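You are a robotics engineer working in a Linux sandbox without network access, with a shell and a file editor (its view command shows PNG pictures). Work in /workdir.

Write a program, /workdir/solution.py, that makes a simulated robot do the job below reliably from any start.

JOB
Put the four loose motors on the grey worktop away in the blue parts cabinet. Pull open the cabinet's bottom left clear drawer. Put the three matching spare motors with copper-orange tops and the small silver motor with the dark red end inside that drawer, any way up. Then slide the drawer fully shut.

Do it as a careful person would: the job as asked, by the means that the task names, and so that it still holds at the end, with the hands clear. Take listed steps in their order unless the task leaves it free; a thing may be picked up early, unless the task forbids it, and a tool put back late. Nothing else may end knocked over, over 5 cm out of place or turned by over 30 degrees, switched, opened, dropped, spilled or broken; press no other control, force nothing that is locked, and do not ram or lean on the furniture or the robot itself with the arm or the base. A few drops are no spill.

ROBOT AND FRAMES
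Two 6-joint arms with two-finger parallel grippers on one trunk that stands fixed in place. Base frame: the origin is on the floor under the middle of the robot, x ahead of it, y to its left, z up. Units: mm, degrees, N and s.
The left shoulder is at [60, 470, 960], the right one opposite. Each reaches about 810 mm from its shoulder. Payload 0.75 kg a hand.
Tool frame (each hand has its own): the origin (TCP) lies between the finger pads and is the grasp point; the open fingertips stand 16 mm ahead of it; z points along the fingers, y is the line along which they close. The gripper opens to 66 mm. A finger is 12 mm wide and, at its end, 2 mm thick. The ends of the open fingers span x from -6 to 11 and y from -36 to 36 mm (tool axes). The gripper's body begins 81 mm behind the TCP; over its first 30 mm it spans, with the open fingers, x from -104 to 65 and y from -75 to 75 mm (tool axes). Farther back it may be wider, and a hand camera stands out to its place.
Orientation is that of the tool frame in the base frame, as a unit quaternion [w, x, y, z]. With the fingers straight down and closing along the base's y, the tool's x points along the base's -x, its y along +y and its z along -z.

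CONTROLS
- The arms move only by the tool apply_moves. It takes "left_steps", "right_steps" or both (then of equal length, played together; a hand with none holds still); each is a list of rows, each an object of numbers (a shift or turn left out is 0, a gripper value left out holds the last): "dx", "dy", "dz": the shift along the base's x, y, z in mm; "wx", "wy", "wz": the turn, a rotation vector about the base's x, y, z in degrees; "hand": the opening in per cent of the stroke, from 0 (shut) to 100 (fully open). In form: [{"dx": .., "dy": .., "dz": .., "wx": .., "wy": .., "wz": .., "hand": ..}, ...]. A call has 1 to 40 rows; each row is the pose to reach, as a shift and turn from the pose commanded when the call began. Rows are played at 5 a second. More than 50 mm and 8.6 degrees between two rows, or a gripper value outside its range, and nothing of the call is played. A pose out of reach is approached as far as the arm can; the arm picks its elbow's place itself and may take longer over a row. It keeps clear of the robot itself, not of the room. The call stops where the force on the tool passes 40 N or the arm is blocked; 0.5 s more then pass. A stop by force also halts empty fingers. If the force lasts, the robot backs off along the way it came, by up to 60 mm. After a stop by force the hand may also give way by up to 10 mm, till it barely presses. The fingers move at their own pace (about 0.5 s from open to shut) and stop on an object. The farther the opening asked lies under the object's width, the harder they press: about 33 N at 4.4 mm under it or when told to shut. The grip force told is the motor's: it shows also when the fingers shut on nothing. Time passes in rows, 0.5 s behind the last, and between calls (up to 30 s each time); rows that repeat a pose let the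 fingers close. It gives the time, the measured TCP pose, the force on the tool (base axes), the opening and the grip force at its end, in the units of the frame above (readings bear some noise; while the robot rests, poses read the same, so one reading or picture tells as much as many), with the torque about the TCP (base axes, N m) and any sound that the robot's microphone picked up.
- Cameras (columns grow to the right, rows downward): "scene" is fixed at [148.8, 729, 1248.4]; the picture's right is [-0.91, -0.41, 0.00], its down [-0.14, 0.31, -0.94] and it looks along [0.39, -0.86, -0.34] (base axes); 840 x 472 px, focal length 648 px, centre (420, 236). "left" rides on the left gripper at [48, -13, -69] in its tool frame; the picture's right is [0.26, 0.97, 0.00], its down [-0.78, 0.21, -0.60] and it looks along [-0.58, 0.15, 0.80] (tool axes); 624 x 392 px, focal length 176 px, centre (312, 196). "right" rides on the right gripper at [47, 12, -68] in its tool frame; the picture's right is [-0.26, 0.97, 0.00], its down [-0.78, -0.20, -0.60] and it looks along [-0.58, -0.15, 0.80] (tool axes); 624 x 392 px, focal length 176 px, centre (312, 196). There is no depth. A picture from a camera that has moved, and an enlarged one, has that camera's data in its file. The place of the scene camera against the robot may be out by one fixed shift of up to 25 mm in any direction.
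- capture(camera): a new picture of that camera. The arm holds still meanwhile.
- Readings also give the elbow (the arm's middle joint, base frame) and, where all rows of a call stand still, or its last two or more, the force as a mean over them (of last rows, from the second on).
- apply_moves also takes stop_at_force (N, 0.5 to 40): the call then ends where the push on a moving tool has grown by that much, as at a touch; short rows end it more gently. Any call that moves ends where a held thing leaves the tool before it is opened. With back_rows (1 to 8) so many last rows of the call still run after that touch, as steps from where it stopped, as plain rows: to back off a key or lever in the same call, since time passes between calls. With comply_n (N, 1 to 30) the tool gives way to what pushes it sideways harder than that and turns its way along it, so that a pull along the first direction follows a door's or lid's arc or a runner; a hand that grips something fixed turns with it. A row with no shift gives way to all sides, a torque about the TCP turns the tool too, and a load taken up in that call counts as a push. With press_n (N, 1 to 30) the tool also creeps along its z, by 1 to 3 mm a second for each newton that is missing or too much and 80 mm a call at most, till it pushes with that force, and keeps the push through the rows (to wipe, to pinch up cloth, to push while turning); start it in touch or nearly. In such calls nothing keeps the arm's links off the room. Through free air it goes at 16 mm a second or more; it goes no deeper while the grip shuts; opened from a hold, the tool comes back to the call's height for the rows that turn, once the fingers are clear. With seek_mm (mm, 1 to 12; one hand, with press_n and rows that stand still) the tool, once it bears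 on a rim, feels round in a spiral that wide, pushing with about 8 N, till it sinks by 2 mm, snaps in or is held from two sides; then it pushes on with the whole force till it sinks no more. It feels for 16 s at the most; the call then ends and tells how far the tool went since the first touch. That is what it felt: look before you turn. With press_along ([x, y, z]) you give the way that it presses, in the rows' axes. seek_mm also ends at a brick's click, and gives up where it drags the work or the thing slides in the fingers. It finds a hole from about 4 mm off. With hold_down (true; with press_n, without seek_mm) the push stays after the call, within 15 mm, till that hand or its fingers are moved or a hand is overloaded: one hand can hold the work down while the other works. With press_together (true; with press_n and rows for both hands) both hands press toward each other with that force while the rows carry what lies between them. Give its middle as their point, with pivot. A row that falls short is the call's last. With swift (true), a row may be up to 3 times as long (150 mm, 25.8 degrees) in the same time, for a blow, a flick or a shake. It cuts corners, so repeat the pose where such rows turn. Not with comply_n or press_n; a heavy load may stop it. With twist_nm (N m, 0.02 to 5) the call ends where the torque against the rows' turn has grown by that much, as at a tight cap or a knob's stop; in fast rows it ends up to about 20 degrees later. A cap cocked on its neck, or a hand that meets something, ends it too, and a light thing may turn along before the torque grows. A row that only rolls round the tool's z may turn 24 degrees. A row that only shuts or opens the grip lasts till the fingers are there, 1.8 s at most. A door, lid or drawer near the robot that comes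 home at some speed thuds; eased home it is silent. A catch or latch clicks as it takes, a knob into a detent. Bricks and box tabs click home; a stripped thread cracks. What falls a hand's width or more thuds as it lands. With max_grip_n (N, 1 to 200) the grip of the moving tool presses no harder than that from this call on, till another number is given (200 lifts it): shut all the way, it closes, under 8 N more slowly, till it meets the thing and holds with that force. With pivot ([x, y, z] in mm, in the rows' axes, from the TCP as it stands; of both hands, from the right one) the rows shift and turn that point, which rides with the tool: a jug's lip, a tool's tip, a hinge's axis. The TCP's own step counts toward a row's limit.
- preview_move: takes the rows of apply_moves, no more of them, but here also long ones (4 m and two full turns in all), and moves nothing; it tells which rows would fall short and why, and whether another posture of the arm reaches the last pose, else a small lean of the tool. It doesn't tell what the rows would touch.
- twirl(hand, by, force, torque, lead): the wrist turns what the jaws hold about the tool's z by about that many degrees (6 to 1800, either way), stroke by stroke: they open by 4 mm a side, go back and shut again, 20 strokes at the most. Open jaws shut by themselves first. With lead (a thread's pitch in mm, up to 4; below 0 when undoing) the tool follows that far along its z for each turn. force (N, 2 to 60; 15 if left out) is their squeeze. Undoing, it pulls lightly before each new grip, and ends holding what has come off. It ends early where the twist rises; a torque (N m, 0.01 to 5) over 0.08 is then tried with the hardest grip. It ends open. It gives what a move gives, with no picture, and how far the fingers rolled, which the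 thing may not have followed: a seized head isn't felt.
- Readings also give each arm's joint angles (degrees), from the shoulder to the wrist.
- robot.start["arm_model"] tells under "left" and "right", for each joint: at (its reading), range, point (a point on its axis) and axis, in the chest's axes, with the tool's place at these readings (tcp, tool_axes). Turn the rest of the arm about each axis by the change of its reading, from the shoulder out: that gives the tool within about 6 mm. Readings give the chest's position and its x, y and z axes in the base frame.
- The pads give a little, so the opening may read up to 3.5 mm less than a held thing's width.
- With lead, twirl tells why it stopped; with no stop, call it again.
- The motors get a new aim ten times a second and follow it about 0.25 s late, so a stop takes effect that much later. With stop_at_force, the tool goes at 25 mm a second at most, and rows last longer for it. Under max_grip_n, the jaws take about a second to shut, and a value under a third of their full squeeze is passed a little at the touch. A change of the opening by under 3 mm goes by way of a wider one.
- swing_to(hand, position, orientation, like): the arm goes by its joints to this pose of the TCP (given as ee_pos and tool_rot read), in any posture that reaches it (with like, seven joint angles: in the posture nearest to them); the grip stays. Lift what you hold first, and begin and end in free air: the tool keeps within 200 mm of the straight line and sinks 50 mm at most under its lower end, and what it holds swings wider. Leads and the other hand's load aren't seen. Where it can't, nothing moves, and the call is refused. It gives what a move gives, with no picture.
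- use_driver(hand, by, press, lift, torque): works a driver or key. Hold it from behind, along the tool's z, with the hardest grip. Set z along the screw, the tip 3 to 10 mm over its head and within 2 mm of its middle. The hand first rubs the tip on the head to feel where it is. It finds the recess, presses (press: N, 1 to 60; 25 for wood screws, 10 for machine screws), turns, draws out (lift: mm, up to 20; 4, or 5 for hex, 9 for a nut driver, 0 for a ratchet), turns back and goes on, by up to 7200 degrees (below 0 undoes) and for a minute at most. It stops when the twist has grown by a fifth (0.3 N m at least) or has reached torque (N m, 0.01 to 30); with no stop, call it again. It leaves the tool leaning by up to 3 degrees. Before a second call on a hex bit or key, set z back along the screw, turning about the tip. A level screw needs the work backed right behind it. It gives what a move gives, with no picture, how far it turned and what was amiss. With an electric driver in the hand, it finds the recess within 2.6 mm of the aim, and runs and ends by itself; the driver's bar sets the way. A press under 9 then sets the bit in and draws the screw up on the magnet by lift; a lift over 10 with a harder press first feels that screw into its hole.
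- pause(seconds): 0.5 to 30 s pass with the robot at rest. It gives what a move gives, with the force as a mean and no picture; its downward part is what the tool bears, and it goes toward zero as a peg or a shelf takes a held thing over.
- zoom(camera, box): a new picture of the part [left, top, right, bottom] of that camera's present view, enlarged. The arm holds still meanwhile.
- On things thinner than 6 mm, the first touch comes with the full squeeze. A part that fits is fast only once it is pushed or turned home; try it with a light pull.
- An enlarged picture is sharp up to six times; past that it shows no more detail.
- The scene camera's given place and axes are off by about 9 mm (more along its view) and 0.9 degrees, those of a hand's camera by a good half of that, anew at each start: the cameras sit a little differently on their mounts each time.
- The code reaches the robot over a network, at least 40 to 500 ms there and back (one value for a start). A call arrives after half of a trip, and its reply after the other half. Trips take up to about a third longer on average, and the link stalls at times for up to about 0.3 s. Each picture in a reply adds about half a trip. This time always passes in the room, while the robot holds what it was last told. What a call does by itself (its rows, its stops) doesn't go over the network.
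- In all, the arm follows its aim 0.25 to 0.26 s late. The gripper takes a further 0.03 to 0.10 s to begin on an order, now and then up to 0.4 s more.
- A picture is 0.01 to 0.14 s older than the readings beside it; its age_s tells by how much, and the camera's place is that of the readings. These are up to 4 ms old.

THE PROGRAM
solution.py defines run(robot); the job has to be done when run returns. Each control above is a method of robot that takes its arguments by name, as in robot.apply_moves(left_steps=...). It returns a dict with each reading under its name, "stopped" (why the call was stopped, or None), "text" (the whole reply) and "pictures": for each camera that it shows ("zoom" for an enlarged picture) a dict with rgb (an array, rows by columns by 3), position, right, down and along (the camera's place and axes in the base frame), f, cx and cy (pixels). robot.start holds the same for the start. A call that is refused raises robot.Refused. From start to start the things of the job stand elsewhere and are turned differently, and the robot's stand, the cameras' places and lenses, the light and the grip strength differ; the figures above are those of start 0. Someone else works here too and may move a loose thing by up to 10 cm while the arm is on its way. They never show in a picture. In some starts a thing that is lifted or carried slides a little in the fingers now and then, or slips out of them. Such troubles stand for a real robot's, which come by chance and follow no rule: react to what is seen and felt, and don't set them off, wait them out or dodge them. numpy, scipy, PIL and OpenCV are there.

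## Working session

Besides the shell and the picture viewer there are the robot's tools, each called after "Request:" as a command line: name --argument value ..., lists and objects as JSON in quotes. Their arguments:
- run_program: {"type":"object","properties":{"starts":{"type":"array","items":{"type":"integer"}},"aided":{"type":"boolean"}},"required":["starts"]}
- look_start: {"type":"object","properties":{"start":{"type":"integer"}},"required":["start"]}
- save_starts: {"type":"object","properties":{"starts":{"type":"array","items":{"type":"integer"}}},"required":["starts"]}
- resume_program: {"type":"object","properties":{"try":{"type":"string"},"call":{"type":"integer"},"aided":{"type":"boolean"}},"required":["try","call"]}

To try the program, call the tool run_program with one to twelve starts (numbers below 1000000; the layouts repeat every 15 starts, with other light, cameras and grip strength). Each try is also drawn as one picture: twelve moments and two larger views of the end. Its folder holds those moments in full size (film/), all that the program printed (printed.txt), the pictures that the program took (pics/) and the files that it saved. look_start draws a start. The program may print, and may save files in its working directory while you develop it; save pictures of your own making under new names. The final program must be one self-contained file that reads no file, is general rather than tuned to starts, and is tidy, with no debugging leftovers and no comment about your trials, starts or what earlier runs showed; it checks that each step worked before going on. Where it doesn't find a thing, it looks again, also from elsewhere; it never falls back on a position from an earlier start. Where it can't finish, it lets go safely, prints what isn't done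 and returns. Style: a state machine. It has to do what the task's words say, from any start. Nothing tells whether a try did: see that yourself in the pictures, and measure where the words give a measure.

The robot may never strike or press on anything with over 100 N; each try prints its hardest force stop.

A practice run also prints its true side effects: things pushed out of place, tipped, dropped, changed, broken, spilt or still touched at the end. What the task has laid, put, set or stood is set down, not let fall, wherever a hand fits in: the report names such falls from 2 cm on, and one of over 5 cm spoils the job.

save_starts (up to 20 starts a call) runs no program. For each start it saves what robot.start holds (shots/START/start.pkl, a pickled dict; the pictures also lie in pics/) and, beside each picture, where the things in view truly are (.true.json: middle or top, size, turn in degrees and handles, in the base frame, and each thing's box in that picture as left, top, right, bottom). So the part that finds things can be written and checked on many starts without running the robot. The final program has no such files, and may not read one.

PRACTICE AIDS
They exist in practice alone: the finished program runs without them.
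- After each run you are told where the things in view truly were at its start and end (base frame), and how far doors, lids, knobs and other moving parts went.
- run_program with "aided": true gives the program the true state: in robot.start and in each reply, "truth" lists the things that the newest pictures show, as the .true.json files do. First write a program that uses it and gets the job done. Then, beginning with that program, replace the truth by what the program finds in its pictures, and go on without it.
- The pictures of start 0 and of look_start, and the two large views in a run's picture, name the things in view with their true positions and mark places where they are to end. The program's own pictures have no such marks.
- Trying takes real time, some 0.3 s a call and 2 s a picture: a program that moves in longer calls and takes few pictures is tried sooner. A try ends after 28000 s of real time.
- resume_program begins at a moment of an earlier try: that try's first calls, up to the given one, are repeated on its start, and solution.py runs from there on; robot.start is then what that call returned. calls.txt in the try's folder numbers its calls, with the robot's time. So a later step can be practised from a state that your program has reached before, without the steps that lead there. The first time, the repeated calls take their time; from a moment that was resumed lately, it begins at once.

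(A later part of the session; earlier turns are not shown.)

```bash
cd /workdir; cat src/g_job.py
```

```text
# ---------------------------------------------------------------- the job

def view(position, heading, tilt, roll=0):
    return pose(position, aim(heading, tilt, roll))


# In the base frame, for the time before the cabinet is found.
PARKING = view([250, -380, 1060], 20, 0)
FIRST_VIEWS = [view([350, 145, 1057], -15, 55), view([320, 60, 1090], -10, 50), view([320, 240, 1090], -10, 50)]

# In the cabinet frame.
CALIBRATION_VIEWS = [view([-260, -90, 240], -20, 20), view([-150, -130, 170], -20, 25, -60),
                     view([-158, 0, 140], 0, 55), view([-208, -80, 170], -20, 25, 45),
                     view([-170, -60, 170], -15, 45, 110), view([-140, -40, 160], -5, 55, 180),
                     view([-110, -20, 150], 0, 35, 180)]
SURVEY_VIEWS = [view([-285, -110, 270], -5, -2), view([-270, -110, 270], -5, 22), view([-230, 30, 240], 0, 16),
                view([-210, -150, 200], -15, 15), view([-310, -30, 190], -20, 0), view([-290, -210, 200], -30, 10)]
FRONT_VIEWS = [view([-185, 0, 165], 0, 22), view([-200, -30, 190], 0, 25)]
INSIDE_VIEW = view([-100, 0, 150], 0, 19, 180)
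HANDLE_AXES = aim(0, 55)
HANDLE_GRIP = np.array([-19.0, 0, TAB_Z + 6])
REST = view([-260, -40, 260], -10, 15)

WORKTOP = grid(np.arange(*WORKTOP_X, 20), np.arange(*WORKTOP_Y, 20), [12])


class Job:
    """The state machine: each state does one step, checks it and returns the next state."""

    MOST_STEPS, MOST_TROUBLES = 160, 14

    def __init__(self, robot):
        self.robot = robot
        self.hand, self.other = Hand(robot, "left"), Hand(robot, "right")
        self.world = World()
        self.stowed = []  # the kinds of the motors that were put in the drawer
        self.stored = []  # the motors as last seen in the drawer
        self.failed = []  # grasps that did not hold
        self.target = self.grasp = self.held = self.spot = None
        self.aside = False
        self.searched = False  # the worktop was searched after the last motor left it

    def run(self):
        state, troubles = self.prepare, []
        for _ in range(self.MOST_STEPS):
            try:
                state = state()
            except (Trouble, self.robot.Refused) as trouble:
                troubles.append(trouble)
                print("Trouble:", trouble)
                lost = not self.hand.calibration.sightings or state == self.withdraw
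                state = None if lost else self.withdraw if len(troubles) > self.MOST_TROUBLES else self.recover
            if state is None:
                break
        self.report()

    # ------------------------------------------------------------ helpers

    def missing(self, kind):
        return kind.count - self.stowed.count(kind)

    def reachable(self, views):
        return [tool for tool in views if np.isfinite(strain(self.hand, tool))]

    def attempt(self, motion):
        """Run a motion. With the arm stretched a stop may be friction alone, so it is then tried more slowly."""
        for slowness in (1, 2, 3):
            if motion(slowness):
                return
            self.feel()
            if not self.hand.stretched:
                break
        raise Trouble("the hand was stopped")

    def travel(self, goal):
        """Take the hand, with what it holds, to goal through free air."""
        def motion(slowness):
            path = plan_travel(self.hand, self.world, goal, self.held)
            if path is None:
                raise Trouble("there is no free way for the hand")
            return self.hand.follow(path, (35 if self.held is None else 24) / slowness)

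        self.attempt(motion)

    def move(self, goal, pace, **options):
        self.attempt(lambda slowness: self.hand.go(goal, pace / slowness, **options))

    def feel(self):
        """Check the hold on the motor; False if it has slid down and hangs by its shaft."""
        held, width = self.held, self.hand.width
        if held is None or width > 6:
            return True
        if width < 0.8:
            self.held = None
            raise Trouble("the motor slipped out of the fingers")
        held.centre = PAD - np.mean(held.kind.shaft) * held.axis
        return False

    def look_at(self, motor):
        """The motor as a close look shows it, or None; its neighbours are noted afresh."""
        shot = close_up(self.hand, motor.centre, 55)
        seen = [other for other in find_motors(shot, 0) if not self.world.in_drawer(other)]
        match = min((other for other in seen if other.kind is motor.kind),
                    key=lambda other: norm(other.centre - motor.centre), default=None)
        if match is not None:
            self.world.motors = merged(seen, self.world.without(motor).motors)
        return match

    def read_drawer(self):
        self.hand.grip(STROKE)
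        for tool in self.reachable(FRONT_VIEWS):
            self.travel(tool)
            out = measure_drawer(self.hand)
            if out is not None:
                self.world.drawer = out
                return out
        raise Trouble("the drawer's label is not to be seen")

    # ------------------------------------------------------------ states

    def prepare(self):
        """Take the right hand out of the way and open the left one."""
        for hand in (self.other, self.hand):
            hand.go(moved(hand.tool, max(270 - hand.tool[2, 3], 0) * UP), 35)
        self.other.go(np.linalg.inv(self.other.calibration.cabinet()) @ PARKING, 35)
        self.hand.grip(STROKE)
        self.hand.anchor()
        return self.find_cabinet

    def find_cabinet(self):
        hand = self.hand
        for tool in FIRST_VIEWS:
            hand.follow(np.linspace(hand.q, hand.chain.solve(tool), 16), 35)
            if sight_cabinet(hand, hand.look()):
                return self.calibrate
        raise Trouble("the cabinet is not to be seen")

    def calibrate(self):
        for tool in self.reachable(CALIBRATION_VIEWS):
            self.travel(tool)
            sight_cabinet(self.hand, self.hand.look())
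        if self.hand.calibration.doubt(self.hand.q) > 2.5:
            raise Trouble("too few labels were seen to know where the hand is")
        return self.survey

    def survey(self):
        """Find what is on the worktop, from more places as long as a motor is missing."""
        hand, world = self.hand, self.world
        hand.grip(STROKE)
        motors = ()
        for count, tool in enumerate(self.reachable(SURVEY_VIEWS)):
            if count >= 2 and all(sum(m.kind is kind for m in motors) >= self.missing(kind) for kind in KINDS):
                break
            self.travel(tool)
            whole = hand.look()
            shots = enlarge(hand, whole, WORKTOP, 1.4, 2)
            note_bystanders(world, whole, shots)
            for shot in shots or [whole]:
                motors = merged([m for m in find_motors(shot, 0) if not world.in_drawer(m)], motors)
        world.motors = likeliest(motors)
        self.searched = True
        return self.choose

    def choose(self):
        """Decide what comes next: to move a motor aside, to open, to fetch a motor or to shut."""
        world = self.world
        is_open = world.drawer > TRAVEL - 8
        if not world.motors:
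            return self.survey if not self.searched else self.shut_drawer if world.drawer > 1.5 else self.withdraw
        motors, self.aside = world.motors, not is_open
        if not is_open:
            motors = [motor for motor in motors if hindered(self.hand, world, motor)]
        plans = [(motor, *plan_grasp(self.hand, world, motor, stow_joints(self.hand), self.failed))
                 for motor in motors]
        plans = [plan for plan in plans if plan[1] is not None]
        if plans:
            self.target, self.grasp, _ = min(plans, key=lambda plan: plan[2])
            return self.approach
        if not is_open:
            return self.open_drawer
        if any(hindered(self.hand, world, motor) for motor in world.motors):
            return self.shut_drawer
        raise Trouble("no motor can be reached")

    def approach(self):
        """Bring the open fingers round the chosen motor, looking again on the way."""
        hand = self.hand
        self.travel(backed(self.grasp, STAND_OFF))
        for distance in (28, 0):
            motor = self.look_at(self.target)
            if motor is None:
                return self.survey
            self.target = motor
            if norm(apply(self.grasp, PAD)[:2] - motor.centre[:2]) > 12:
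                return self.choose
            grasp = plan_grasp(hand, self.world, motor, hand.q, self.failed, self.grasp)[0]
            if grasp is None:
                self.move(backed(self.grasp, STAND_OFF), 12)
                return self.choose
            self.grasp = grasp
            hand.grip(jaws_for(grasp, motor))
            self.move(backed(grasp, distance), 10, within=2.0)
        return self.pick_up

    def pick_up(self):
        hand, motor = self.hand, self.target
        self.held = motor.seen_from(np.linalg.inv(hand.tool))
        self.held.centre[1] = 0
        self.grasp, self.searched = hand.tool, False
        self.world = self.world.without(motor)
        self.failed.append(self.grasp)
        if hand.grip(0) < 15:
            self.held = None
            hand.grip(jaws_for(self.grasp, motor))
            raise Trouble("the fingers missed the motor")
        self.failed.pop()
        self.move(moved(hand.tool, 50 * UP), 12)
        if not self.feel():
            self.spot = self.grasp
        elif self.aside or hand.width > 2 * SPARE.radius + 1.5:
            self.spot = plan_aside(hand, self.world, self.held, self.grasp)
        else:
            return self.stow
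        return self.set_down

    def set_down(self):
        """Set the held motor down on the worktop, to be picked up again."""
        hand = self.hand
        above = moved(self.spot, [0, 0, self.grasp[2, 3] + 50 - self.spot[2, 3]])
        if norm(above[:3, 3] - hand.tool[:3, 3]) > 15:
            self.travel(above)
        self.feel()
        spot = resting(self.spot, self.held)
        self.move(moved(spot, 7 * UP), 12, within=2.0)
        self.move(spot, 4, touching=True)
        motor, self.held = self.held.seen_from(hand.tool), None
        hand.grip(jaws_for(hand.tool, motor))
        self.move(backed(hand.tool, STAND_OFF), 12)
        self.world.motors += (motor,)
        return self.choose

    def open_drawer(self):
        """Pinch the handle by its sides and pull it out along the runner."""
        hand, world = self.hand, self.world
        hand.grip(STROKE)
        handle = pose(HANDLE_GRIP - [world.drawer, 0, 0], HANDLE_AXES)
        self.travel(moved(handle, [-45, 0, 15]))
        sight_cabinet(hand, hand.look(), LABELS[1:])
        self.move(moved(handle, [-20, 0, 0]), 10, within=1.5)
        self.move(handle, 6, within=1.5)
        pinched = abs(hand.grip(0) - 2 * TAB_HALF) < 4
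        if pinched:
            hand.go(pose(HANDLE_GRIP - [TRAVEL + 2.5, 0, 0], HANDLE_AXES), 9, touching=True)
            world.drawer = float(np.clip(HANDLE_GRIP[0] - hand.tool[0, 3], 0, TRAVEL))
        hand.grip(STROKE)
        self.move(moved(hand.tool, [-35, 0, 20]), 10)
        if self.read_drawer() < TRAVEL - 8:
            raise Trouble("the drawer did not come out")
        return self.choose

    def stow(self):
        """Carry the held motor to the drawer and set it down inside."""
        hand = self.hand
        more = sum(self.missing(kind) for kind in KINDS) > 1
        first, last = plan_stow(hand, self.world, self.held, self.stored, more)
        self.travel(over(first, ABOVE_DRAWER))
        if not self.feel():
            first, last = plan_stow(hand, self.world, self.held, self.stored, more)
            self.travel(over(first, ABOVE_DRAWER))
        self.move(over(first, DRAWER_RIM), 10, within=(3, 0.8, 8))
        self.move(first, 7, touching=True)
        if not np.allclose(first, last):
            self.move(last, 5, touching=True)
        self.feel()
        self.stowed.append(self.held.kind)
        self.held = None
        hand.grip(2 * SPARE.radius + 2.5)
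        self.move(over(last, ABOVE_DRAWER), 10, touching=True)
        return self.look_inside

    def look_inside(self):
        """See where the motors stand in the drawer."""
        hand = self.hand
        hand.grip(STROKE)
        self.travel(INSIDE_VIEW)
        shot = close_up(hand, np.array([np.mean(DRAWER_INSIDE) - self.world.drawer - 5, 0, 25]), 92)
        self.stored = [motor for motor in find_motors(shot, DRAWER_FLOOR) if self.world.in_drawer(motor)]
        return self.choose

    def shut_drawer(self):
        """Ease the drawer home with the closed fingertips."""
        hand, world = self.hand, self.world
        self.read_drawer()
        hand.grip(0)
        touch = pose([-FINGER[0, 0] * HANDLE_AXES[0, 2], 0, DRAWER_RIM - 2], HANDLE_AXES)
        self.travel(moved(touch, [-world.drawer - 24, 0, 0]))
        self.move(moved(touch, [-min(world.drawer, 10) - 4, 0, 0]), 9, touching=True)
        self.move(moved(touch, [-3, 0, 0]), 2.5, touching=True)
        for _ in range(8):
            if not hand.push(np.array([1.8, 0, 0])):
                break
        world.drawer = 0.0
        self.move(moved(hand.tool, [-5, 0, 0]), 1.5, touching=True)
        self.move(moved(touch, [-48, 0, 10]), 12, touching=True)
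        if self.read_drawer() > 1.5:
            raise Trouble("the drawer is not fully shut")
        return self.choose

    def recover(self):
        """After trouble: get the hand clear, then set down what it holds or look at everything anew."""
        hand = self.hand
        self.feel()
        hand.go(over(hand.tool, ABOVE_DRAWER) if hand.tool[2, 3] < ABOVE_DRAWER - 5 else hand.tool, 10, touching=True)
        if self.held is not None:
            self.spot = plan_aside(hand, self.world, self.held, self.grasp)
            return self.set_down
        if len(hand.calibration.sightings) < 4:
            return self.calibrate
        self.read_drawer()
        self.searched, self.world.motors = False, ()
        return self.look_inside if self.world.drawer > TRAVEL - 8 else self.survey

    def withdraw(self):
        self.hand.grip(STROKE)
        self.travel(REST)

    def report(self):
        left = [f"{self.missing(kind)} {kind.name}(s) not put in the drawer" for kind in KINDS
                if self.missing(kind) > 0]
        if self.world.drawer > 1.5:
            left.append("the drawer is not shut")
        print("Not done: " + "; ".join(left) if left else "Done: four motors in the drawer, the drawer shut.")


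def run(robot):
    Job(robot).run()
```

```bash
cd /workdir; cat src/d_hand.py src/e_sight.py src/f_plan.py
```

```text
# ---------------------------------------------------------------- moving a hand

class Hand:
    """One arm: plays paths of joint angles and makes up for the joints' friction."""

    # How far each joint's command has to lead it, going down and going up: degrees, and more for each N m.
    LEAD = np.array([[-0.13, 0.15], [-0.6, 0.35], [-0.2, 0.03], [0, 0], [-0.25, 0.2], [0, 0]])
    LEAD_BY_LOAD = np.array([[0, 0], [-0.25, -0.08], [-0.15, 0], [0, 0], [0, 0], [0, 0]])
    ROW_KEYS = ("dx", "dy", "dz", "wx", "wy", "wz")

    def __init__(self, robot, side):
        self.robot, self.side = robot, side
        self.chain = Chain(robot.start, side)
        self.calibration = Calibration(self.chain)
        self.lead = self.LEAD.copy()
        self.opening = 100.0
        self.read(robot.start)
        self.command = self.q.copy()

    def read(self, reply):
        side = self.side
        w, x, y, z = reply[side + "_tool_rot"]
        told = pose(reply[side + "_ee_pos"], Rotation.from_quat([x, y, z, w]).as_matrix())
        rounded = np.array(reply[side + "_joint angles"])[Chain.JOINTS]
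        fine = self.chain.solve(told)
        self.q = rounded if fine is None or np.abs(fine - rounded).max() > 0.5 else fine
        self.width = reply[side + "_width"]
        self.force = np.array(reply[side + "_force"])
        self.stopped = reply["stopped"]
        self.reply = reply

    @property
    def tool(self):
        return self.calibration.tool(self.q)

    @property
    def stretched(self):
        """Whether the elbow is so straight that the joints' friction alone may read as a blow."""
        return self.q[2] < 55

    def send(self, commands):
        """Play commanded joint angles, a row each; False if the call was stopped."""
        for first in range(0, len(commands), 40):
            part = commands[first:first + 40]
            origin, rows = self.chain.forward(self.command), []
            for q in part:
                goal = self.chain.forward(q)
                step = np.r_[goal[:3, 3] - origin[:3, 3], rotvec(goal[:3, :3] @ origin[:3, :3].T)]
                rows.append(dict(zip(self.ROW_KEYS, map(float, step)), hand=float(self.opening)))
            self.read(self.robot.apply_moves(**{self.side + "_steps": rows}))
            self.command = (self.q if self.stopped else part[-1]).copy()
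            if self.stopped:
                return False
        return True

    def anchor(self):
        """Command the pose where the hand stands outright, so that later rows start from a known pose."""
        goal = self.chain.forward(self.q)
        x, y, z, w = Rotation.from_matrix(goal[:3, :3]).as_quat()
        self.command = self.q.copy()
        with suppress(self.robot.Refused):
            self.read(self.robot.swing_to(hand=self.side, position=goal[:3, 3].tolist(),
                                          orientation=[w, x, y, z], like=np.insert(self.q, 2, 0).tolist()))

    def follow(self, path, pace=25.0, touching=False):
        """Go through the joint angles of path at about pace mm a row."""
        path = np.array([self.q] + list(path))
        tools = [self.chain.forward(q) for q in path]
        lengths = [max(np.linalg.norm(b[:3, 3] - a[:3, 3]) / pace,
                       np.linalg.norm(rotvec(b[:3, :3] @ a[:3, :3].T)) / min(6.5, pace / 3),
                       np.abs(change).max() / 12, 1e-6,
                       -change[1] / np.interp(q[2], (42, 60), (0.4, 4)) * (change[2] > 0))
                   for a, b, q, change in zip(tools, tools[1:], path, np.diff(path, axis=0))]
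        along = np.r_[0, np.cumsum(lengths)]
        count = int(np.ceil(along[-1])) + 1
        speeds = np.minimum(np.minimum(np.arange(count), np.arange(count)[::-1]) + 1, 2)
        marks = np.cumsum(speeds) / speeds.sum() * along[-1]
        wanted = np.array([np.interp(marks, along, joint) for joint in path.T]).T
        lead, anchor = self.command - self.q, self.q.copy()
        way, commands = np.zeros(6), []
        for q in wanted:
            going = np.abs(q - anchor) > 0.06
            way[going], anchor[going] = np.sign(q - anchor)[going], q[going]
            down, up = (self.lead + self.LEAD_BY_LOAD * self.chain.gravity(q)[:, None]).T
            needed = np.where(way == 0, lead, np.where(way > 0, up, down))
            lead = lead + np.clip(needed - lead, -1.0, 1.0)
            commands.append(q + lead)
        commands.append(wanted[-1] + needed)
        done = self.send(commands)
        if done and not touching:
            self.learn(way, wanted[-1])
        return done

    def learn(self, way, wanted):
        """Adjust the leads by what the last move fell short or overshot."""
        for joint in np.flatnonzero(way):
            side = int(way[joint] > 0)
            self.lead[joint, side] += 0.15 * (wanted[joint] - self.q[joint]) * (joint not in (3, 5))
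        self.lead = np.clip(self.lead, self.LEAD - 0.8, self.LEAD + 0.8)

    def line(self, goal, start=None):
        """Joint angles along the straight line to goal, or None where it is out of reach."""
        start = self.tool if start is None else start
        shift, swing = goal[:3, 3] - start[:3, 3], rotvec(goal[:3, :3] @ start[:3, :3].T)
        count = int(max(np.linalg.norm(shift) / 15, np.linalg.norm(swing) / 5)) + 1
        path = []
        for part in np.arange(1, count + 1) / count:
            q = self.calibration.joints(pose(start[:3, 3] + part * shift, turn(part * swing) @ start[:3, :3]))
            if q is None:
                return None
            path.append(q)
        return path

    def go(self, goal, pace=25.0, within=None, touching=False):
        """Move straight to goal, and correct until the tool is within so many mm of it along each axis."""
        for _ in range(4):
            path = self.line(goal)
            if path is None:
                raise Trouble("a pose is out of the arm's reach")
            if not self.follow(path, pace, touching):
                return False
            if within is None or (np.abs(self.tool[:3, 3] - goal[:3, 3]) <= within).all():
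                break
        return True

    def push(self, shift):
        """Shift the command a little; False if the tool does not follow."""
        before = self.tool[:3, 3]
        goal = moved(self.chain.forward(self.command), self.calibration.cabinet()[:3, :3] @ shift)
        return self.send([self.chain.solve(goal)] * 2) and (self.tool[:3, 3] - before) @ shift > 0.3 * shift @ shift

    def grip(self, width):
        """Ask for an opening (mm) and wait for the fingers."""
        self.opening = float(np.clip(100 * width / STROKE, 0, 100))
        self.send([self.command] * 3)
        return self.width

    def look(self, box=None):
        """A picture of the hand's camera, or of a part of its view."""
        if box is None:
            picture = self.robot.capture(camera=self.side)["pictures"][self.side]
        else:
            picture = self.robot.zoom(camera=self.side, box=[int(v) for v in box])["pictures"]["zoom"]
        shot = Shot(picture, self.q, self.width, self.chain)
        shot.camera = self.calibration.camera(shot)
        return shot


# ---------------------------------------------------------------- looking

def enlarge(hand, whole, points, scale, most):
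    """Enlarged shots that cover the points which the whole view shows too small."""
    height, width = whole.open.shape
    points = points[whole.shows(points) & (whole.scale(points) < scale)]
    shots = []
    while len(points) and len(shots) < most:
        size = np.array([width, height]) * np.clip(whole.scale(points).min() / scale, 1 / 6, 0.7)
        pixels = whole.pixels(points)
        corners = np.clip(grid(range(0, width, 8), range(0, height, 8)), 0, [width, height] - size)
        margin = size / 2 - np.abs(pixels - corners[:, None] - size / 2)
        worth = np.clip(margin.min(2) / (0.08 * size[1]), 0, 1)
        best = np.argmax(worth.sum(1))
        shots.append(hand.look(np.r_[corners[best], corners[best] + size]))
        points = points[worth[best] < 0.3]
    return shots


def close_up(hand, point, radius):
    """A shot that is enlarged to show so many mm round a point."""
    whole = hand.look()
    size = np.array(whole.open.shape[::-1], float)
    half = size / 2 * np.clip(2 * radius * whole.scale(point) / size[1], 1 / 6, 1)
    middle = np.clip(whole.pixels(point), half, size - half)
    return hand.look(np.r_[middle - half, middle + half])


def sight_cabinet(hand, whole, labels=LABELS):
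    """Improve the calibration with the labels in view; tells how many were found."""
    calibration, camera = hand.calibration, whole.camera
    if not calibration.sightings:
        random, count = np.random.default_rng(0), 25000
        guesses = np.tile(camera, (count, 1, 1))
        guesses[:, :3, :3] = turn(random.normal(0, 3, (count, 3))) @ camera[:3, :3]
        guesses[:, :3, 3] += random.uniform(-1, 1, (count, 3)) * [110, 200, 15]
        camera = match_frame(whole, guesses)[0]
    elif calibration.doubt(hand.q) > 2.5:
        camera = match_frame(whole, np.array([calibration.camera(whole, values)
                                              for values in calibration.samples(300)]))[0]
    whole.camera = camera
    ends = np.concatenate([labels + [0, side * (LABEL_HALF[0] + 6), 0] for side in (-1, 0, 1)])
    shots = enlarge(hand, whole, ends, 1.4, 2) + [whole]
    count = 0
    for reach in (6, 4):
        tool = camera @ np.linalg.inv(whole.seat)
        found = np.concatenate([find_labels(shot, tool @ shot.seat, labels, reach) for shot in shots])
        seen, first = np.unique(found[:, 0], axis=0, return_index=True)
        rays = apply(np.linalg.inv(camera), found[first, 1])
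        if len(seen) <= count or len(seen) < (1 if calibration.sightings else 6):
            break
        if not calibration.add(whole, seen, rays):
            break
        count, camera = len(seen), calibration.camera(whole)
    whole.camera = calibration.camera(whole)
    return count


def measure_drawer(hand):
    """How far the drawer is out, by its label as seen from above and in front; None if it is not seen."""
    whole = hand.look()
    sight_cabinet(hand, whole, LABELS[1:])
    places = LABELS[0] - grid(np.arange(0, TRAVEL + 6, 5), [0], [0])
    ends = np.r_[places + [0, LABEL_HALF[0] + 5, 0], places - [0, LABEL_HALF[0] + 5, 0]]
    found = []
    for shot in enlarge(hand, whole, ends, 1.6, 1) + [whole]:
        eye, light = shot.camera[:3, 3], lightness(shot)
        for image, place in product((light, warmth(shot) + light / 4), places):
            middle = find_label(shot, image, shot.camera, place, 5)
            if middle is not None:
                middle = eye + (middle - eye) * (LABEL_Z - eye[2]) / (middle[2] - eye[2])
                if abs(middle[1]) < 2 and abs(middle[0] - place[0]) < 4:
                    found.append(-middle[0])
        if found:
            return float(np.median(found))
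    return None
# ---------------------------------------------------------------- planning

PAD = np.array([2.0, 0.0, 10.5])  # the point of the tool that is laid on a motor's centre
STAND_OFF = 70.0
STOW_TILT = 19.0
ABOVE_DRAWER = 128.0
TRAVEL_ROOM, TRAVEL_HEIGHT = 18.0, 52.0


def jaws_for(tool, motor):
    """The opening with which the fingers go round a motor."""
    return int(min(2 * np.abs((motor.points() - tool[:3, 3]) @ tool[:3, 1]).max() + 13, STROKE))


def backed(tools, distance):
    return pose(tools[..., :3, 3] - distance * tools[..., :3, 2], tools[..., :3, :3])


def strain(hand, tools, near=None):
    """How awkward each tool pose is for the arm, and how far from near; infinite out of reach."""
    chain = hand.chain
    q = chain.inverse(hand.calibration.cabinet() @ tools)
    to_limit = (np.minimum(q - chain.limits[:, 0], chain.limits[:, 1] - q) + [0, 5, 0, 0, 0, 0]).min(-1)
    costs = ((np.clip(48 - q[..., 2], 0, None) / 7) ** 2 + (np.clip(25 - q[..., 4], 0, None) / 5) ** 2
             + np.clip(14 - to_limit, 0, None) / 3)
    if near is not None:
        costs += norm(q - near) / 100
    return np.where((to_limit > 8) & (q[..., 2] > 27), costs, np.inf)


def crowding(room):
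    """What it costs to come that close to something."""
    return np.inf if room < 1.5 else (max(10 - room, 0) / 2.5) ** 2


def cheapest(costs, further_cost):
    """The index and cost of the best candidate; further_cost is asked only where it may matter."""
    best, least = None, np.inf
    for index in np.argsort(costs):
        if costs[index] >= least:
            break
        total = costs[index] + further_cost(index)
        if total < least:
            best, least = index, total
    return best, least


def grasps(motor):
    """Tool poses that hold the motor, and how unsafe or ill suited to the drawer each is."""
    if motor.lying:
        end, skew, tilt, lean, roll, lift = grid(range(0, 360, 90), range(-28, 29, 7), range(-9, 55, 7),
                                                 range(-28, 29, 7), (0, 180), (0, 3)).T
        by_ends = end % 180 > 0
        heading = np.degrees(np.arctan2(motor.axis[1], motor.axis[0])) + end + skew
        ahead = np.c_[np.cos(np.radians(heading)), np.sin(np.radians(heading)), 0 * heading]
        axes = turn(lean[:, None] * ahead) @ aim(heading, tilt, roll)
        costs = (skew / 8) ** 2 + (lean / np.where(by_ends, 5, 14)) ** 2 + 5 * by_ends
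        costs[by_ends & ((motor.kind is SPARE) | (np.abs(lean) > 10))] = np.inf
    else:
        heading, tilt, roll, lift = grid(range(-180, 180, 8), range(1, 53, 3), (0, 180), (0, 3)).T
        axes, costs = aim(heading, tilt, roll), 0
    askew = np.abs(np.where(roll == 180, tilt, -tilt) - STOW_TILT)
    costs = costs + lift + np.minimum((askew / 10) ** 2, 2 + askew / 20)
    return pose(motor.centre + lift[:, None] * UP - axes @ PAD, axes), costs


def grasp_room(world, tool, motor):
    """The least room that the hand has on its way to a grasp and up from it."""
    shape = hand_points(jaws_for(tool, motor))
    points = apply(tool, shape)
    if (points[:, 2] - np.where(shape[:, 2] > -30, 1.0, 12.0)).min() < 0:
        return 0.0
    room = world.room(points)
    if room > 1.5:
        shifts = [-distance * tool[:3, 2] for distance in (20, 45, STAND_OFF)] + [25 * UP, 50 * UP]
        room = min(room, world.room(np.concatenate([points[::2] + shift for shift in shifts])))
    return room


def plan_grasp(hand, world, motor, near, failed=(), like=None):
    """The best tool pose to pick a motor up with (None if there is no way), and its cost."""
    tools, costs = grasps(motor)
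    if like is not None:
        apart = norm(rotvec(tools[:, :3, :3] @ like[:3, :3].T))
        costs = np.where(apart < 15, costs + apart / 5, np.inf)
    costs = costs + strain(hand, tools, near) + strain(hand, backed(tools, STAND_OFF)) / 2
    for tool in failed:
        costs += 5 * (norm(backed(tools, 100)[:, :3, 3] - backed(tool, 100)[:3, 3]) < 20)
    others = world.without(motor)
    best, cost = cheapest(costs, lambda index: crowding(grasp_room(others, tools[index], motor)))
    return (None if best is None else tools[best]), cost


def stow_joints(hand):
    """The arm's posture over the drawer, roughly."""
    return hand.calibration.joints(pose([-130, 0, 130], aim(0, STOW_TILT, 180)))


def hindered(hand, world, motor):
    """Whether the open drawer would push the motor or make it much harder to reach."""
    if world.in_drawer_way(motor):
        return True
    with_open, with_shut = (plan_grasp(hand, replace(world, drawer=out, motors=()), motor, None)[1]
                            for out in (TRAVEL, 0))
    return with_open > with_shut + 4


def resting(tool, held):
    """The tool's pose, raised or lowered till the held motor stands on the worktop."""
    return moved(tool, -held.seen_from(tool).points()[:, 2].min() * UP)


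def plan_aside(hand, world, held, grasp):
    """A tool pose that sets the held motor down where the open drawer leaves it in reach, or else back."""
    x, y, swing = grid(np.arange(-275, -174, 20), np.arange(-200, 41, 20), range(-60, 61, 20)).T
    axes = turn(swing[:, None] * UP) @ grasp[:3, :3]
    spots = np.c_[x, y, np.full(len(x), apply(resting(grasp, held), held.centre)[2])]
    tools = pose(spots - axes @ held.centre, axes)
    costs = strain(hand, tools, hand.q) + norm(tools[:, :3, 3] - grasp[:3, 3]) / 80
    opened = replace(world, drawer=TRAVEL)

    def further_cost(index):
        motor = held.seen_from(tools[index])
        room = min(opened.loose_room(motor.points()), opened.drawer_room(motor.points()) - 20)
        return crowding(room / 5) + crowding(grasp_room(world, tools[index], motor)) if room > 15 else np.inf

    best = cheapest(costs, further_cost)[0]
    return grasp if best is None else tools[best]


def over(tool, height):
    """The pose at this height on the way up out of the drawer, which leads away from the cabinet."""
    x, y, z = tool[..., :3, 3].T
    x = x + np.minimum(-72 - x, 0) * (height - z) / (ABOVE_DRAWER - z)
    return pose(np.stack([x, y, np.full_like(z, height)], -1), tool[..., :3, :3])


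def plan_stow(hand, world, held, stored, more):
    """Two tool poses in the drawer: where the motor comes down, and where it is let go.

    The fingers only just fit between the drawer's sides, so the motors go in one
    row. While more are to come, the held one is carried back, pushing the stored
    ones ahead of it, till the front place is free again.
    """
    shape = hand_points(round(hand.width))
    body = shape[:, 2] <= FINGER[-1, 0]
    wall, rear = np.array(DRAWER_INSIDE) - world.drawer
    tilt, x, fall = grid(range(1, 38, 3), np.arange(-100, -20, 2), (3, 6, 9, 12, 15, 18, 25, 33, 42)).T
    axes = aim(0, tilt, 180)
    carried = held.points() @ axes.transpose(0, 2, 1)
    tools = pose(np.c_[x, 0 * x, DRAWER_FLOOR + fall - carried[..., 2].min(1)], axes)
    front, back = x + carried[..., 0].min(1), x + carried[..., 0].max(1)
    lean = 0 if held.lying else norm((axes @ held.axis)[:, :2])
    costs = (strain(hand, tools) + strain(hand, over(tools, ABOVE_DRAWER + 10)) / 2 + (fall / 9) ** 2
             + 30 * (fall > 18) + 40 * lean ** 2 + 1e3 * (front < wall + 2))

    @cache
    def fit(index):
        for height in np.linspace(tools[index, 2, 3], ABOVE_DRAWER, 8):
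            points = apply(over(tools[index], height), shape)
            if (points[~body & (points[:, 2] < DRAWER_RIM + 3), 0].min(initial=0) < wall + 3
                    or world.drawer_room(points[body]) < 2 or world.cabinet_room(points) < 6):
                return np.inf
        return 0

    def landing(index):
        if fit(index):
            return np.inf
        outline = carried[index] + tools[index, :3, 3]
        rooms = [min((motor.distance(outline + [shift, 0, 0]) for motor in stored), default=np.inf)
                 for shift in (0, -3, -6, -10)]
        return 2 * max(4 - rooms[0], 0) + 15 * sum(room == 0 for room in rooms)

    last = None
    if more:
        row = 2 * SPARE.radius * len(stored) + back - front
        last = cheapest(costs + np.abs(front - np.minimum(wall + 65, rear - row)) / 2, fit)[0]
    first = last if last is not None and landing(last) == 0 else cheapest(costs, landing)[0]
    if first is None:
        raise Trouble("the hand does not fit into the drawer")
    return tools[first], tools[first if last is None else last]


def plan_travel(hand, world, goal, load=None):
    """Joint angles that take the hand to goal through free air, or None; a load is kept low."""
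    calibration, end = hand.calibration, hand.calibration.joints(goal)
    if end is None:
        return None
    shape = hand_points(round(hand.width))[::2]
    if load is not None:
        shape = np.r_[shape, load.points()]
    count = 2 + int((np.abs(end - hand.q) * [1, 1, 0.7, 0.3, 0.4, 0.25]).max())
    tools = [calibration.tool(q) for q in np.linspace(hand.q, end, count)]
    enough = min(3, *(world.room(apply(tool, shape)) - 1 for tool in (tools[0], goal)))

    def detour(tool, way):
        """How far the pose has to be moved that way to be well clear."""
        points, distance = apply(tool, shape), 0 if load is None else -60
        while distance < 160:
            shifted = points + distance * way
            lack = max(TRAVEL_ROOM - world.room(shifted), TRAVEL_HEIGHT - shifted[:, 2].min())
            if lack <= 0:
                return distance
            distance += max(lack, 4)
        return np.inf

    for way in np.array([[0, 0, 1], [-0.7, 0, 1], [-1, 0, 0.3]]):
        distances = np.array([detour(tool, way) for tool in tools])
        distances[[0, -1]] = np.maximum(distances[[0, -1]], 0)
        if np.isinf(distances).any():
            continue
        index = np.arange(count)
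        distances = (distances - 12 * np.abs(index - index[:, None])).max(1)
        across = [moved(tool, distance * way) for tool, distance in zip(tools, distances)]
        parts = hand.line(across[0]), [calibration.joints(tool) for tool in across], hand.line(goal, across[-1])
        if any(part is None for part in parts) or any(q is None for q in parts[1]):
            continue
        path = np.concatenate(parts)
        if (np.abs(np.diff(np.r_[[hand.q], path], axis=0)).max() < 40
                and min(world.room(apply(calibration.tool(q), shape)) for q in path) >= enough):
            return path
    return None
```

```bash
cd /workdir; cat src/b_arm.py src/b_shape.py; for f in dev/lib.py dev/stub.py dev/wrap.py dev/trace.py dev/build.py dev/t14.py dev/t15.py dev/notes.py dev/calls.py; do echo "--- $f"; cat $f; done
```

```text
# ---------------------------------------------------------------- kinematics

class Chain:
    """Forward and inverse kinematics of one arm, in the base frame."""

    JOINTS = [0, 1, 3, 4, 5, 6]
    LINK_MASSES = (0.8, 0.75, 0.9)

    def __init__(self, start, side):
        model = start["arm_model"][side]
        chest = pose(start["chest position"], np.array(start["chest axes"]).T)
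        self.zero = np.array(model["at"])[self.JOINTS]
        self.limits = np.array(model["range"])[self.JOINTS]
        self.points = apply(chest, np.array(model["point"])[self.JOINTS])
        self.axes = unit(np.array(model["axis"])[self.JOINTS] @ chest[:3, :3].T)
        self.tool = chest @ pose(model["tcp"], turn(rotvec(np.array(model["tool_axes"]).T)))

    def unfold(self, q):
        """The tool's pose, and each joint's axis and a point on it."""
        steps = turn(self.axes * (q - self.zero)[:, None])
        frame, axes, points = np.eye(4), [], []
        for step, axis, point in zip(steps, self.axes, self.points):
            axes.append(frame[:3, :3] @ axis)
            points.append(apply(frame, point))
            frame = frame @ pose(point - step @ point, step)
        return frame @ self.tool, np.array(axes), np.array(points)

    def forward(self, q):
        return self.unfold(q)[0]

    def inverse(self, goals):
        """The joint angles that reach each of the goals, elbow up and wrist bent; NaN if none do."""
        axes, (_, shoulder, elbow, _, wrist, _) = self.axes, self.points
        motion = goals.reshape(-1, 4, 4) @ np.linalg.inv(self.tool)
        reach = motion[:, :3, :3] @ wrist + motion[:, :3, 3] - shoulder
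        upper, fore = shoulder - elbow, wrist - elbow
        q = np.zeros((len(motion), 6))

        def step(joint):
            return turn(q[:, joint, None] * axes[joint])

        def fold(joint, a, b, cosine):
            now = angle_about(axes[joint], a, b)
            return np.sign(now) * np.degrees(np.arccos(np.clip(cosine, -1, 1))) - now

        cosine = (upper @ upper + fore @ fore - (reach ** 2).sum(1)) / (2 * norm(upper) * norm(fore))
        q[:, 0] = angle_about(axes[0], wrist - shoulder, reach)
        q[:, 2] = fold(2, upper, fore, cosine)
        q[:, 1] = angle_about(axes[1], step(2) @ fore - upper, np.einsum("nji,nj->ni", step(0), reach))
        rest = (step(0) @ step(1) @ step(2)).transpose(0, 2, 1) @ motion[:, :3, :3]
        q[:, 4] = fold(4, axes[3], axes[5], rest @ axes[5] @ axes[3])
        q[:, 3] = angle_about(axes[3], step(4) @ axes[5], rest @ axes[5])
        q[:, 5] = angle_about(axes[5], axes[4], (step(3) @ step(4)).transpose(0, 2, 1) @ rest @ axes[4])
        q = (q + self.zero + 180) % 360 - 180
        q[(np.abs(cosine) > 1) | ((q < self.limits[:, 0]) | (q > self.limits[:, 1])).any(1)] = np.nan
        return q.reshape(goals.shape[:-2] + (6,))

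    def solve(self, goal):
        """The joint angles for one goal, polished against the forward model, or None."""
        q = self.inverse(goal)
        if not np.isnan(q).any():
            q = 2 * q - self.inverse(self.forward(q))
        return None if np.isnan(q).any() else q

    def gravity(self, q):
        """The torque of the arm's weight on each joint (N m)."""
        tool, axes, points = self.unfold(q)
        centres = (0.35 * points[1] + 0.65 * points[2], 0.4 * points[2] + 0.6 * points[4],
                   apply(tool, [-8, 0, -115]))
        torque = np.zeros(6)
        for centre, mass, joints in zip(centres, self.LINK_MASSES, (2, 3, 6)):
            lever = np.cross(centre - points[:joints], [0, 0, -9.8e-3 * mass])
            torque[:joints] += (lever * axes[:joints]).sum(1)
        return torque


class Calibration:
    """Where the hand truly is in the cabinet frame, fitted to sightings of the labels.

    The unknowns are the joints' offsets and sag, the camera's seat on the hand
    and the cabinet's pose.
    """

    OFFSET, SAG, SEAT_TURN, SEAT_SHIFT, TURN, SHIFT = (
        slice(0, 6), slice(6, 12), slice(12, 15), slice(15, 18), slice(18, 21), slice(21, 24))
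    SPREAD = np.array([1.5, 0.7, 0.7, 3, 3, 3, 1e-3, 0.05, 0.08, 0.3, 0.3, 1e-3,
                       0.35, 0.35, 0.35, 3.5, 3.5, 3.5, 0.15, 0.15, 3, 60, 60, 8])

    def __init__(self, chain):
        self.chain = chain
        self.guess = pose([650, 200, WORKTOP_HEIGHT])
        self.values = np.zeros(len(self.SPREAD))
        self.covariance = np.diag(self.SPREAD ** 2)
        self.sightings = []

    def cabinet(self, values=None):
        """The cabinet frame in the base frame."""
        values = self.values if values is None else values
        return self.guess @ pose(values[self.SHIFT], turn(values[self.TURN]))

    def bend(self, torque, values=None):
        values = self.values if values is None else values
        return values[self.OFFSET] + values[self.SAG] * torque

    def tool(self, q, values=None, torque=None):
        """The true pose of the tool at these joint readings."""
        torque = self.chain.gravity(q) if torque is None else torque
        return np.linalg.inv(self.cabinet(values)) @ self.chain.forward(q + self.bend(torque, values))

    def joints(self, goal):
        """The joint readings that truly bring the tool to goal, or None."""
        q = self.chain.solve(self.cabinet() @ goal)
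        return None if q is None else q - self.bend(self.chain.gravity(q))

    def camera(self, shot, values=None):
        """The true pose of the camera that took a shot."""
        values = self.values if values is None else values
        seat = pose(values[self.SEAT_SHIFT], turn(values[self.SEAT_TURN]))
        return self.tool(shot.q, values, shot.torque) @ shot.seat @ seat

    def misses(self, shot, labels, rays, values=None):
        """How far the rays pass the labels' middles, on the cabinet's front."""
        camera = self.camera(shot, values)
        rays = rays @ camera[:3, :3].T
        return (camera[:3, 3] - rays * (camera[0, 3] / rays[:, :1]) - labels)[:, 1:]

    def add(self, shot, labels, rays):
        """Fit again with one more sighting; what contradicts the rest is dropped."""
        sightings = [old for old in self.sightings if old[0] is not shot] + [(shot, labels, rays)]

        def residuals(scaled):
            parts = []
            for sighting in sightings:
                miss = self.misses(*sighting, scaled * self.SPREAD)
                parts += [(miss - miss.mean(0)).ravel() / 0.2, miss.mean(0) / 0.3]
            data = np.concatenate(parts)
            return np.r_[data / (1 + (data / 3) ** 2) ** 0.25, scaled]

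        fit = least_squares(residuals, self.values / self.SPREAD, max_nfev=25, xtol=1e-4, ftol=1e-4)
        values = fit.x * self.SPREAD
        wrong = np.abs(self.misses(shot, labels, rays, values)).max(1) > 2
        if 0 < wrong.mean() < 0.35:
            return self.add(shot, labels[~wrong], rays[~wrong])
        worst = max(np.median(np.abs(self.misses(*sighting, values)).max(1)) for sighting in sightings)
        if worst > 1.5:
            return False
        self.sightings, self.values = sightings, values
        self.covariance = np.linalg.inv(fit.jac.T @ fit.jac) * np.outer(self.SPREAD, self.SPREAD)
        return True

    def samples(self, count):
        """Other values of the unknowns that the sightings allow."""
        return np.random.default_rng(0).multivariate_normal(self.values, self.covariance, count)

    def doubt(self, q):
        """How far the tool may be from where it is thought to be (mm, one sigma)."""
        places = np.array([self.tool(q, values)[:3, 3] for values in self.samples(40)])
        return float(np.linalg.norm(places.std(0)))


# ---------------------------------------------------------------- the hand's shape (tool frame)

# A finger from its tip up: z, x from, x to, inner and outer face beyond half the opening.
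FINGER = np.array([[16.5, -4, 8, 0, 2], [0, -9.5, 11, 2, 9.5], [-28, -22, 18, 5, 23],
                   [-42, -27, 27, 6, 26.5], [-70, -21, 22, 7, 26.5]])
# Rail, motor housing, the two cameras and the wrist: an outline in x and z, and a span of y.
BODY = (([(-20, -70), (20, -70), (28, -86), (28, -95), (-30, -95), (-30, -86)], (-75, 75)),
        ([(-38, -82), (15, -82), (15, -130), (-38, -130)], (-35, 35)),
        ([(-38, -82), (-104, -93), (-112, -113), (-68, -133), (-38, -110)], (-22, 22)),
        ([(42, -68), (63, -68), (63, -91), (28, -93)], (-24, -2)),
        ([(-25, -130), (25, -130), (25, -220), (-25, -220)], (-30, 30)))


def loft(rings, spacing):
    """Points on the skin that is stretched over a row of outlines."""
    def fill(rows):
        parts = [np.linspace(a, b, 1 + int(np.linalg.norm(b - a, axis=-1).max() / spacing), endpoint=False)
                 for a, b in zip(rows, rows[1:])]
        return np.concatenate(parts + [rows[-1:]])
    return np.concatenate([fill(np.r_[ring, ring[:1]])[:-1] for ring in fill(np.array(rings, float))])


def fingers(width, spacing):
    """Points on each of the two fingers at this opening."""
    finger = loft([[(a, inner, z), (b, inner, z), (b, outer, z), (a, outer, z)]
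                   for z, a, b, inner, outer in FINGER], spacing) + [0, width / 2, 0]
    return finger, finger * [1, -1, 1]


@cache
def hand_points(width):
    """Points on the whole hand at this opening (whole mm)."""
    body = [loft([[(x, y, z) for x, z in outline] for y in span], 10) for outline, span in BODY]
    return np.concatenate([*fingers(width, 5), *body])
--- dev/lib.py
import sys,glob,pickle,json; sys.path.insert(0,'/workdir/dev')
exec(''.join(open(f).read()+'\n' for f in sorted(glob.glob('/workdir/src/[a-z]_*.py'))))
from cam import load, run_log
from mont import mont
np.set_printoptions(precision=1,suppress=True,linewidth=200)
def shots_of(d,pred=lambda s:True):
    """calibrated shots of a run, with truth in the cabinet frame"""
    L,S=run_log(d); ch=Chain(L[0][2],'left'); cal=Calibration(ch)
    N=pickle.load(open(d+'/notes.pkl','rb')); cal.values=[v['values'] for i,k,v in N if 'values' in v][-1]
    out=[]
    for s in S:
        if s['k']['camera']!='left' or not pred(s): continue
        r=s['r']; w,x,y,z=r['left_tool_rot']; q=ch.solve(pose(r['left_ee_pos'],Rotation.from_quat([x,y,z,w]).as_matrix()))
        sh=Shot(load(s['file']),q,r['left_width'],ch); sh.camera=cal.camera(sh); sh.file=s['file']; sh.tag=s['k']['tag']; sh.kind=s['kind']; sh.truth=s['truth']; sh.width=r['left_width']; sh.tool=cal.tool(q)
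        out.append(sh)
    return out
def origin(d):
    T=pickle.load(open(d+'/log.pkl','rb'))[0][2]['truth']
    t=[t for t in T if t['name']=='bottom left parts cabinet drawer'][0]
    return np.array(t['centre'])-[75,0,40]
def bgr(sh,gamma=0.8): return (255*(sh.rgb[...,::-1]/255)**gamma).astype(np.uint8).copy()
def draw(im,sh,pts,col=(0,255,0),closed=False,k=1):
    cv2.polylines(im,[np.int32((sh.pixels(np.array(pts,float))*k-0.5)*16)],closed,col,1,cv2.LINE_AA,4)
--- dev/stub.py
def _origin():
    t=[t for t in _JOB[0].robot.start['truth'] if t['name']=='bottom left parts cabinet drawer'][0]
    return np.array(t['centre'])-[75,0,40]
def _true_motors(T,o):
    ms=[]
    for t in T:
        if 'centre' not in t: continue
        c=np.array(t['centre'])-o; a=np.radians(t.get('yaw',0))
        if t['name']=='spare motor':
            if t['tilt']<45: ms.append(Motor(SPARE,c-7*UP,UP))
            else: ax=np.array([np.sin(a),-np.cos(a),0]); ms.append(Motor(SPARE,c-7*ax,ax))
        if t['name']=='small brushed motor': ms.append(Motor(SMALL,c,np.array([np.sin(a),-np.cos(a),0])))
    return ms
def find_motors(shot,floor):
    return [m for m in _true_motors(_JOB[0].robot.truth,_origin()) if shot.shows(m.centre[None])[0]]
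def note_bystanders(world,whole,shots):
    for t in _JOB[0].robot.truth:
        if 'centre' not in t: continue
        c=np.array(t['centre'])-_origin(); a=np.radians(t.get('yaw',0))
        if t['name']=='pen pot': world.pot=np.r_[c[:2],0]
        if t['name']=='pencil': world.pencil=c+86*np.array([[-1],[1]])*[np.cos(a),np.sin(a),0]
--- dev/wrap.py
import pickle as _pk, traceback as _tb, time as _time
_LOG=[]
class _Proxy:
    def __init__(s,robot):
        s._r=robot; s.start=robot.start; s.Refused=robot.Refused; s.tag=''; s.truth=robot.start.get('truth')
        _LOG.append(('start',{},{k:v for k,v in robot.start.items() if k!='pictures'}))
    def __getattr__(s,name):
        f=getattr(s._r,name)
        def call(**k):
            r=f(**k)
            _LOG.append((name,dict(k,tag=s.tag),{a:b for a,b in r.items() if a!='pictures'}))
            if r.get('truth'): s.truth=r['truth']
            return r
        return call
def _note(kind,**k): _NOTES.append((len(_LOG)-1,kind,k))
_NOTES=[]
_inner_run=run
def run(robot):
    try: _inner_run(_Proxy(robot))
    except Exception: print(_tb.format_exc()[-1500:])
    finally:
        _pk.dump(_LOG,open('log.pkl','wb')); _pk.dump(_NOTES,open('notes.pkl','wb'))
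--- dev/trace.py
_f=Hand.follow
def _follow(self,path,*a,**k):
    q0=self.q.copy(); r=_f(self,path,*a,**k)
    if self.side=='left': _note('mv',goal=self.calibration.tool(path[-1]),q=self.q,force=self.force,tool=self.tool,width=self.width)
    return r
Hand.follow=_follow
_JOB=[]
def _wrap(name):
    f=getattr(Job,name)
    def g(self):
        if not _JOB: _JOB.append(self)
        self.robot.tag=name; _note('state',name=name,values=self.hand.calibration.values,drawer=self.world.drawer,motors=[(m.kind.name,m.centre,m.axis,m.score) for m in self.world.motors],stored=[(m.kind.name,m.centre,m.axis,m.score) for m in self.stored],pot=self.world.pot,pencil=self.world.pencil)
        return f(self)
    setattr(Job,name,g)
for _n in 'prepare find_cabinet calibrate survey choose approach pick_up set_down open_drawer stow look_inside shut_drawer recover withdraw'.split(): _wrap(_n)
--- dev/build.py
import sys,glob
# usage: build.py [dev files...]  -> solution.py
src=''.join(open(f).read().rstrip('\n')+'\n\n\n' for f in sorted(glob.glob('/workdir/src/[a-z]_*.py')))
for f in sys.argv[1:]: src+=open(f).read().rstrip('\n')+'\n\n\n'
open('/workdir/solution.py','w').write(src.rstrip('\n')+'\n')
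--- dev/t14.py
from lib import *
ims=[]
def crop(s,c,half=30,out=250):
    p=s.pixels(c); h=half*s.f/((c-s.camera[:3,3])@s.camera[:3,2]); k=out/(2*h)
    M=np.array([[k,0,out/2-k*(p[0]-.5)-.5],[0,k,out/2-k*(p[1]-.5)-.5]]); return cv2.warpAffine(bgr(s),M,(out,out),flags=cv2.INTER_CUBIC),M
if __name__=='__main__':
  for d in sys.argv[1:]:
    o=origin(d); n=0; nl=0
    for s in shots_of(d,lambda s:s['k']['tag'] in('approach','look_inside') and s['kind']=='zoom'):
        for t in s.truth:
            if 'motor' not in t['name'] or 'centre' not in t: continue
            c=np.array(t['centre'])-o
            if not s.shows(c[None])[0] or s.tag=='look_inside' and t['name'][1]=='p' and t['tilt']<20: continue
            if t['name'][1]=='m':
                n+=1
                if n>3: continue
            elif t['tilt']>20:
                nl+=1
                if nl>4: continue
            else: continue
            im,M=crop(s,c); cv2.putText(im,'%s y%.0f t%.0f'%(d[-7:],t['yaw'],t['tilt']),(2,12),0,0.4,(0,255,255))
            a=np.radians(t['yaw']); p=s.pixels(np.array([c,c+25*np.array([np.cos(a),np.sin(a),0])]))-.5; p=p@M[:,:2].T+M[:,2]
            cv2.line(im,tuple(np.int32(p[0])),tuple(np.int32(p[1])),(0,255,0),1); ims.append(im)
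  mont(ims[:24],'dev/m.png',6,1,1)
--- dev/t15.py
from lib import *
np.set_printoptions(precision=2)
def chroma(s):
    im=cv2.GaussianBlur(s.rgb,(0,0),0.9)
    top=grid(np.arange(-345,0,6),np.arange(-395,100,6),[0]); top=top[s.shows(top)]
    v=sample(im,s.pixels(top)); g=np.median(v,0) if len(v)>20 else np.ones(3)
    L=np.log(im*g.mean()/g+8); return np.dstack([L[...,0]-L[...,1],L[...,1]-L[...,2],im.mean(2)]),top,g
for d in sys.argv[1:]:
    o=origin(d); A={k:[] for k in('copper','band','body','pencil','top')}; G=[]
    for s in shots_of(d,lambda s:s['k']['tag'] in('approach','survey') and s['kind']=='zoom')[:30]:
        C,top,g=chroma(s); G.append(g); far=np.ones(len(top),bool)
        for t in s.truth:
            if 'centre' not in t: continue
            c=np.array(t['centre'])-o; a=np.radians(t.get('yaw',0)); P={}
            if t['name']=='spare motor' and t['tilt']<5 and c[2]<22:
                u=np.radians(np.arange(0,360,30)); P['copper']=np.concatenate([c+np.c_[r*np.cos(u),r*np.sin(u),0*u+z] for r,z in((6,9),(10,7))])
            if t['name']=='small brushed motor' and c[2]<14:
                ax=np.array([np.sin(a),-np.cos(a),0]); v=unit(s.camera[:3,3]-c); sd=unit(np.cross(ax,v)); tt=np.cross(sd,ax); u=np.radians(np.arange(40,141,20))[:,None]
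                P['band']=c+11.7*ax+12*(np.cos(u)*sd+np.sin(u)*tt); P['body']=np.concatenate([c+z*ax+12*(np.cos(u)*sd+np.sin(u)*tt) for z in(-8,0,5)])
            if t['name']=='pencil': P['pencil']=c+np.linspace(-50,50,9)[:,None]*[np.cos(a),np.sin(a),0]
            if 'motor' in t['name'] or t['name']=='pencil': far&=norm(top-c)>(45 if 'motor' in t['name'] else 100)
            for k,p in P.items(): A[k].append(sample(C,s.pixels(p[s.shows(p)]))) if s.shows(p).any() else 0
        if far.any(): A['top'].append(sample(C,s.pixels(top[far])))
    print(d,np.median(G,0))
    for k,v in A.items():
        if v: v=np.concatenate(v); print('   %-7s'%k,'a',np.percentile(v[:,0],[2,15,50,98]),'b',np.percentile(v[:,1],[2,15,50,98]),'L',np.percentile(v[:,2],[2,50,98]).round())
--- dev/notes.py
import sys,pickle,numpy as np
np.set_printoptions(precision=1,suppress=True,linewidth=200)
mv='-m' in sys.argv
for d in [a for a in sys.argv[1:] if a[0]!='-']:
    N=pickle.load(open(d+'/notes.pkl','rb')); L=pickle.load(open(d+'/log.pkl','rb')); print(d)
    stops={i:r['stopped'] for i,(n,k,r) in enumerate(L) if r.get('stopped')}
    st=''; line=''
    for i,k,v in N:
        for j in [j for j in stops if j<=i]: line+=' !!%d %s'%(j,stops.pop(j)[:90])
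        if k=='state':
            st=v['name']
            if st=='choose' and not mv: continue
            line+=('\n' if mv else ' ')+'%d:%s'%(i,st)
            if mv and st=='choose': line+=' d=%.1f '%v['drawer']+' '.join('%s%s'%(m[0][:2],m[1][:2].round()) for m in v['motors'])+' | '+' '.join('%s%s'%(m[0][:2],m[1].round()) for m in v['stored'])
        if k=='mv' and mv and st not in('calibrate','survey','prepare','find_cabinet'): line+='\n    %d %s err %s F %s w %.1f'%(i,v['goal'][:3,3].round(),(v['tool']-v['goal'])[:3,3],v['force'].round(),v['width'])
    print(line)
--- dev/calls.py
import sys,pickle,numpy as np
d=sys.argv[1]; L=pickle.load(open(d+'/log.pkl','rb'))
T0=L[0][2].get('truth')
o=np.array([t for t in T0 if t['name']=='bottom left parts cabinet drawer'][0]['centre'])-[75,0,40] if T0 else np.array([640,205,780])
for rg in sys.argv[2:]:
  a,b=map(int,rg.split('-'))
  for i in range(a,b+1):
    n,k,r=L[i]
    s='%d %s %s'%(i,n[:7],k.get('tag'))
    if 'left_width' in r: s+=' t=%.0f w=%.1f g=%.0f F=%s p=%s rows=%d'%(r['clock'],r['left_width'],r['left_grip_force'],np.round(r['left_force']),np.round(np.array(r['left_ee_pos'])-o),len(k.get('left_steps',[])))
    if r.get('stopped'): s+=' STOP '+r['stopped'][:150]
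    for key in r:
        if 'sound' in key: s+=' '+key+':'+str(r[key])
    if r.get('truth') and n=='capture': s+=' '+' '.join('%s%s y%.0f t%.0f'%(t['name'][:2],np.round(np.array(t['centre'])-o),t['yaw'],t['tilt']) for t in r['truth'] if 'motor' in t['name'] and 'centre' in t)
    print(s)
```

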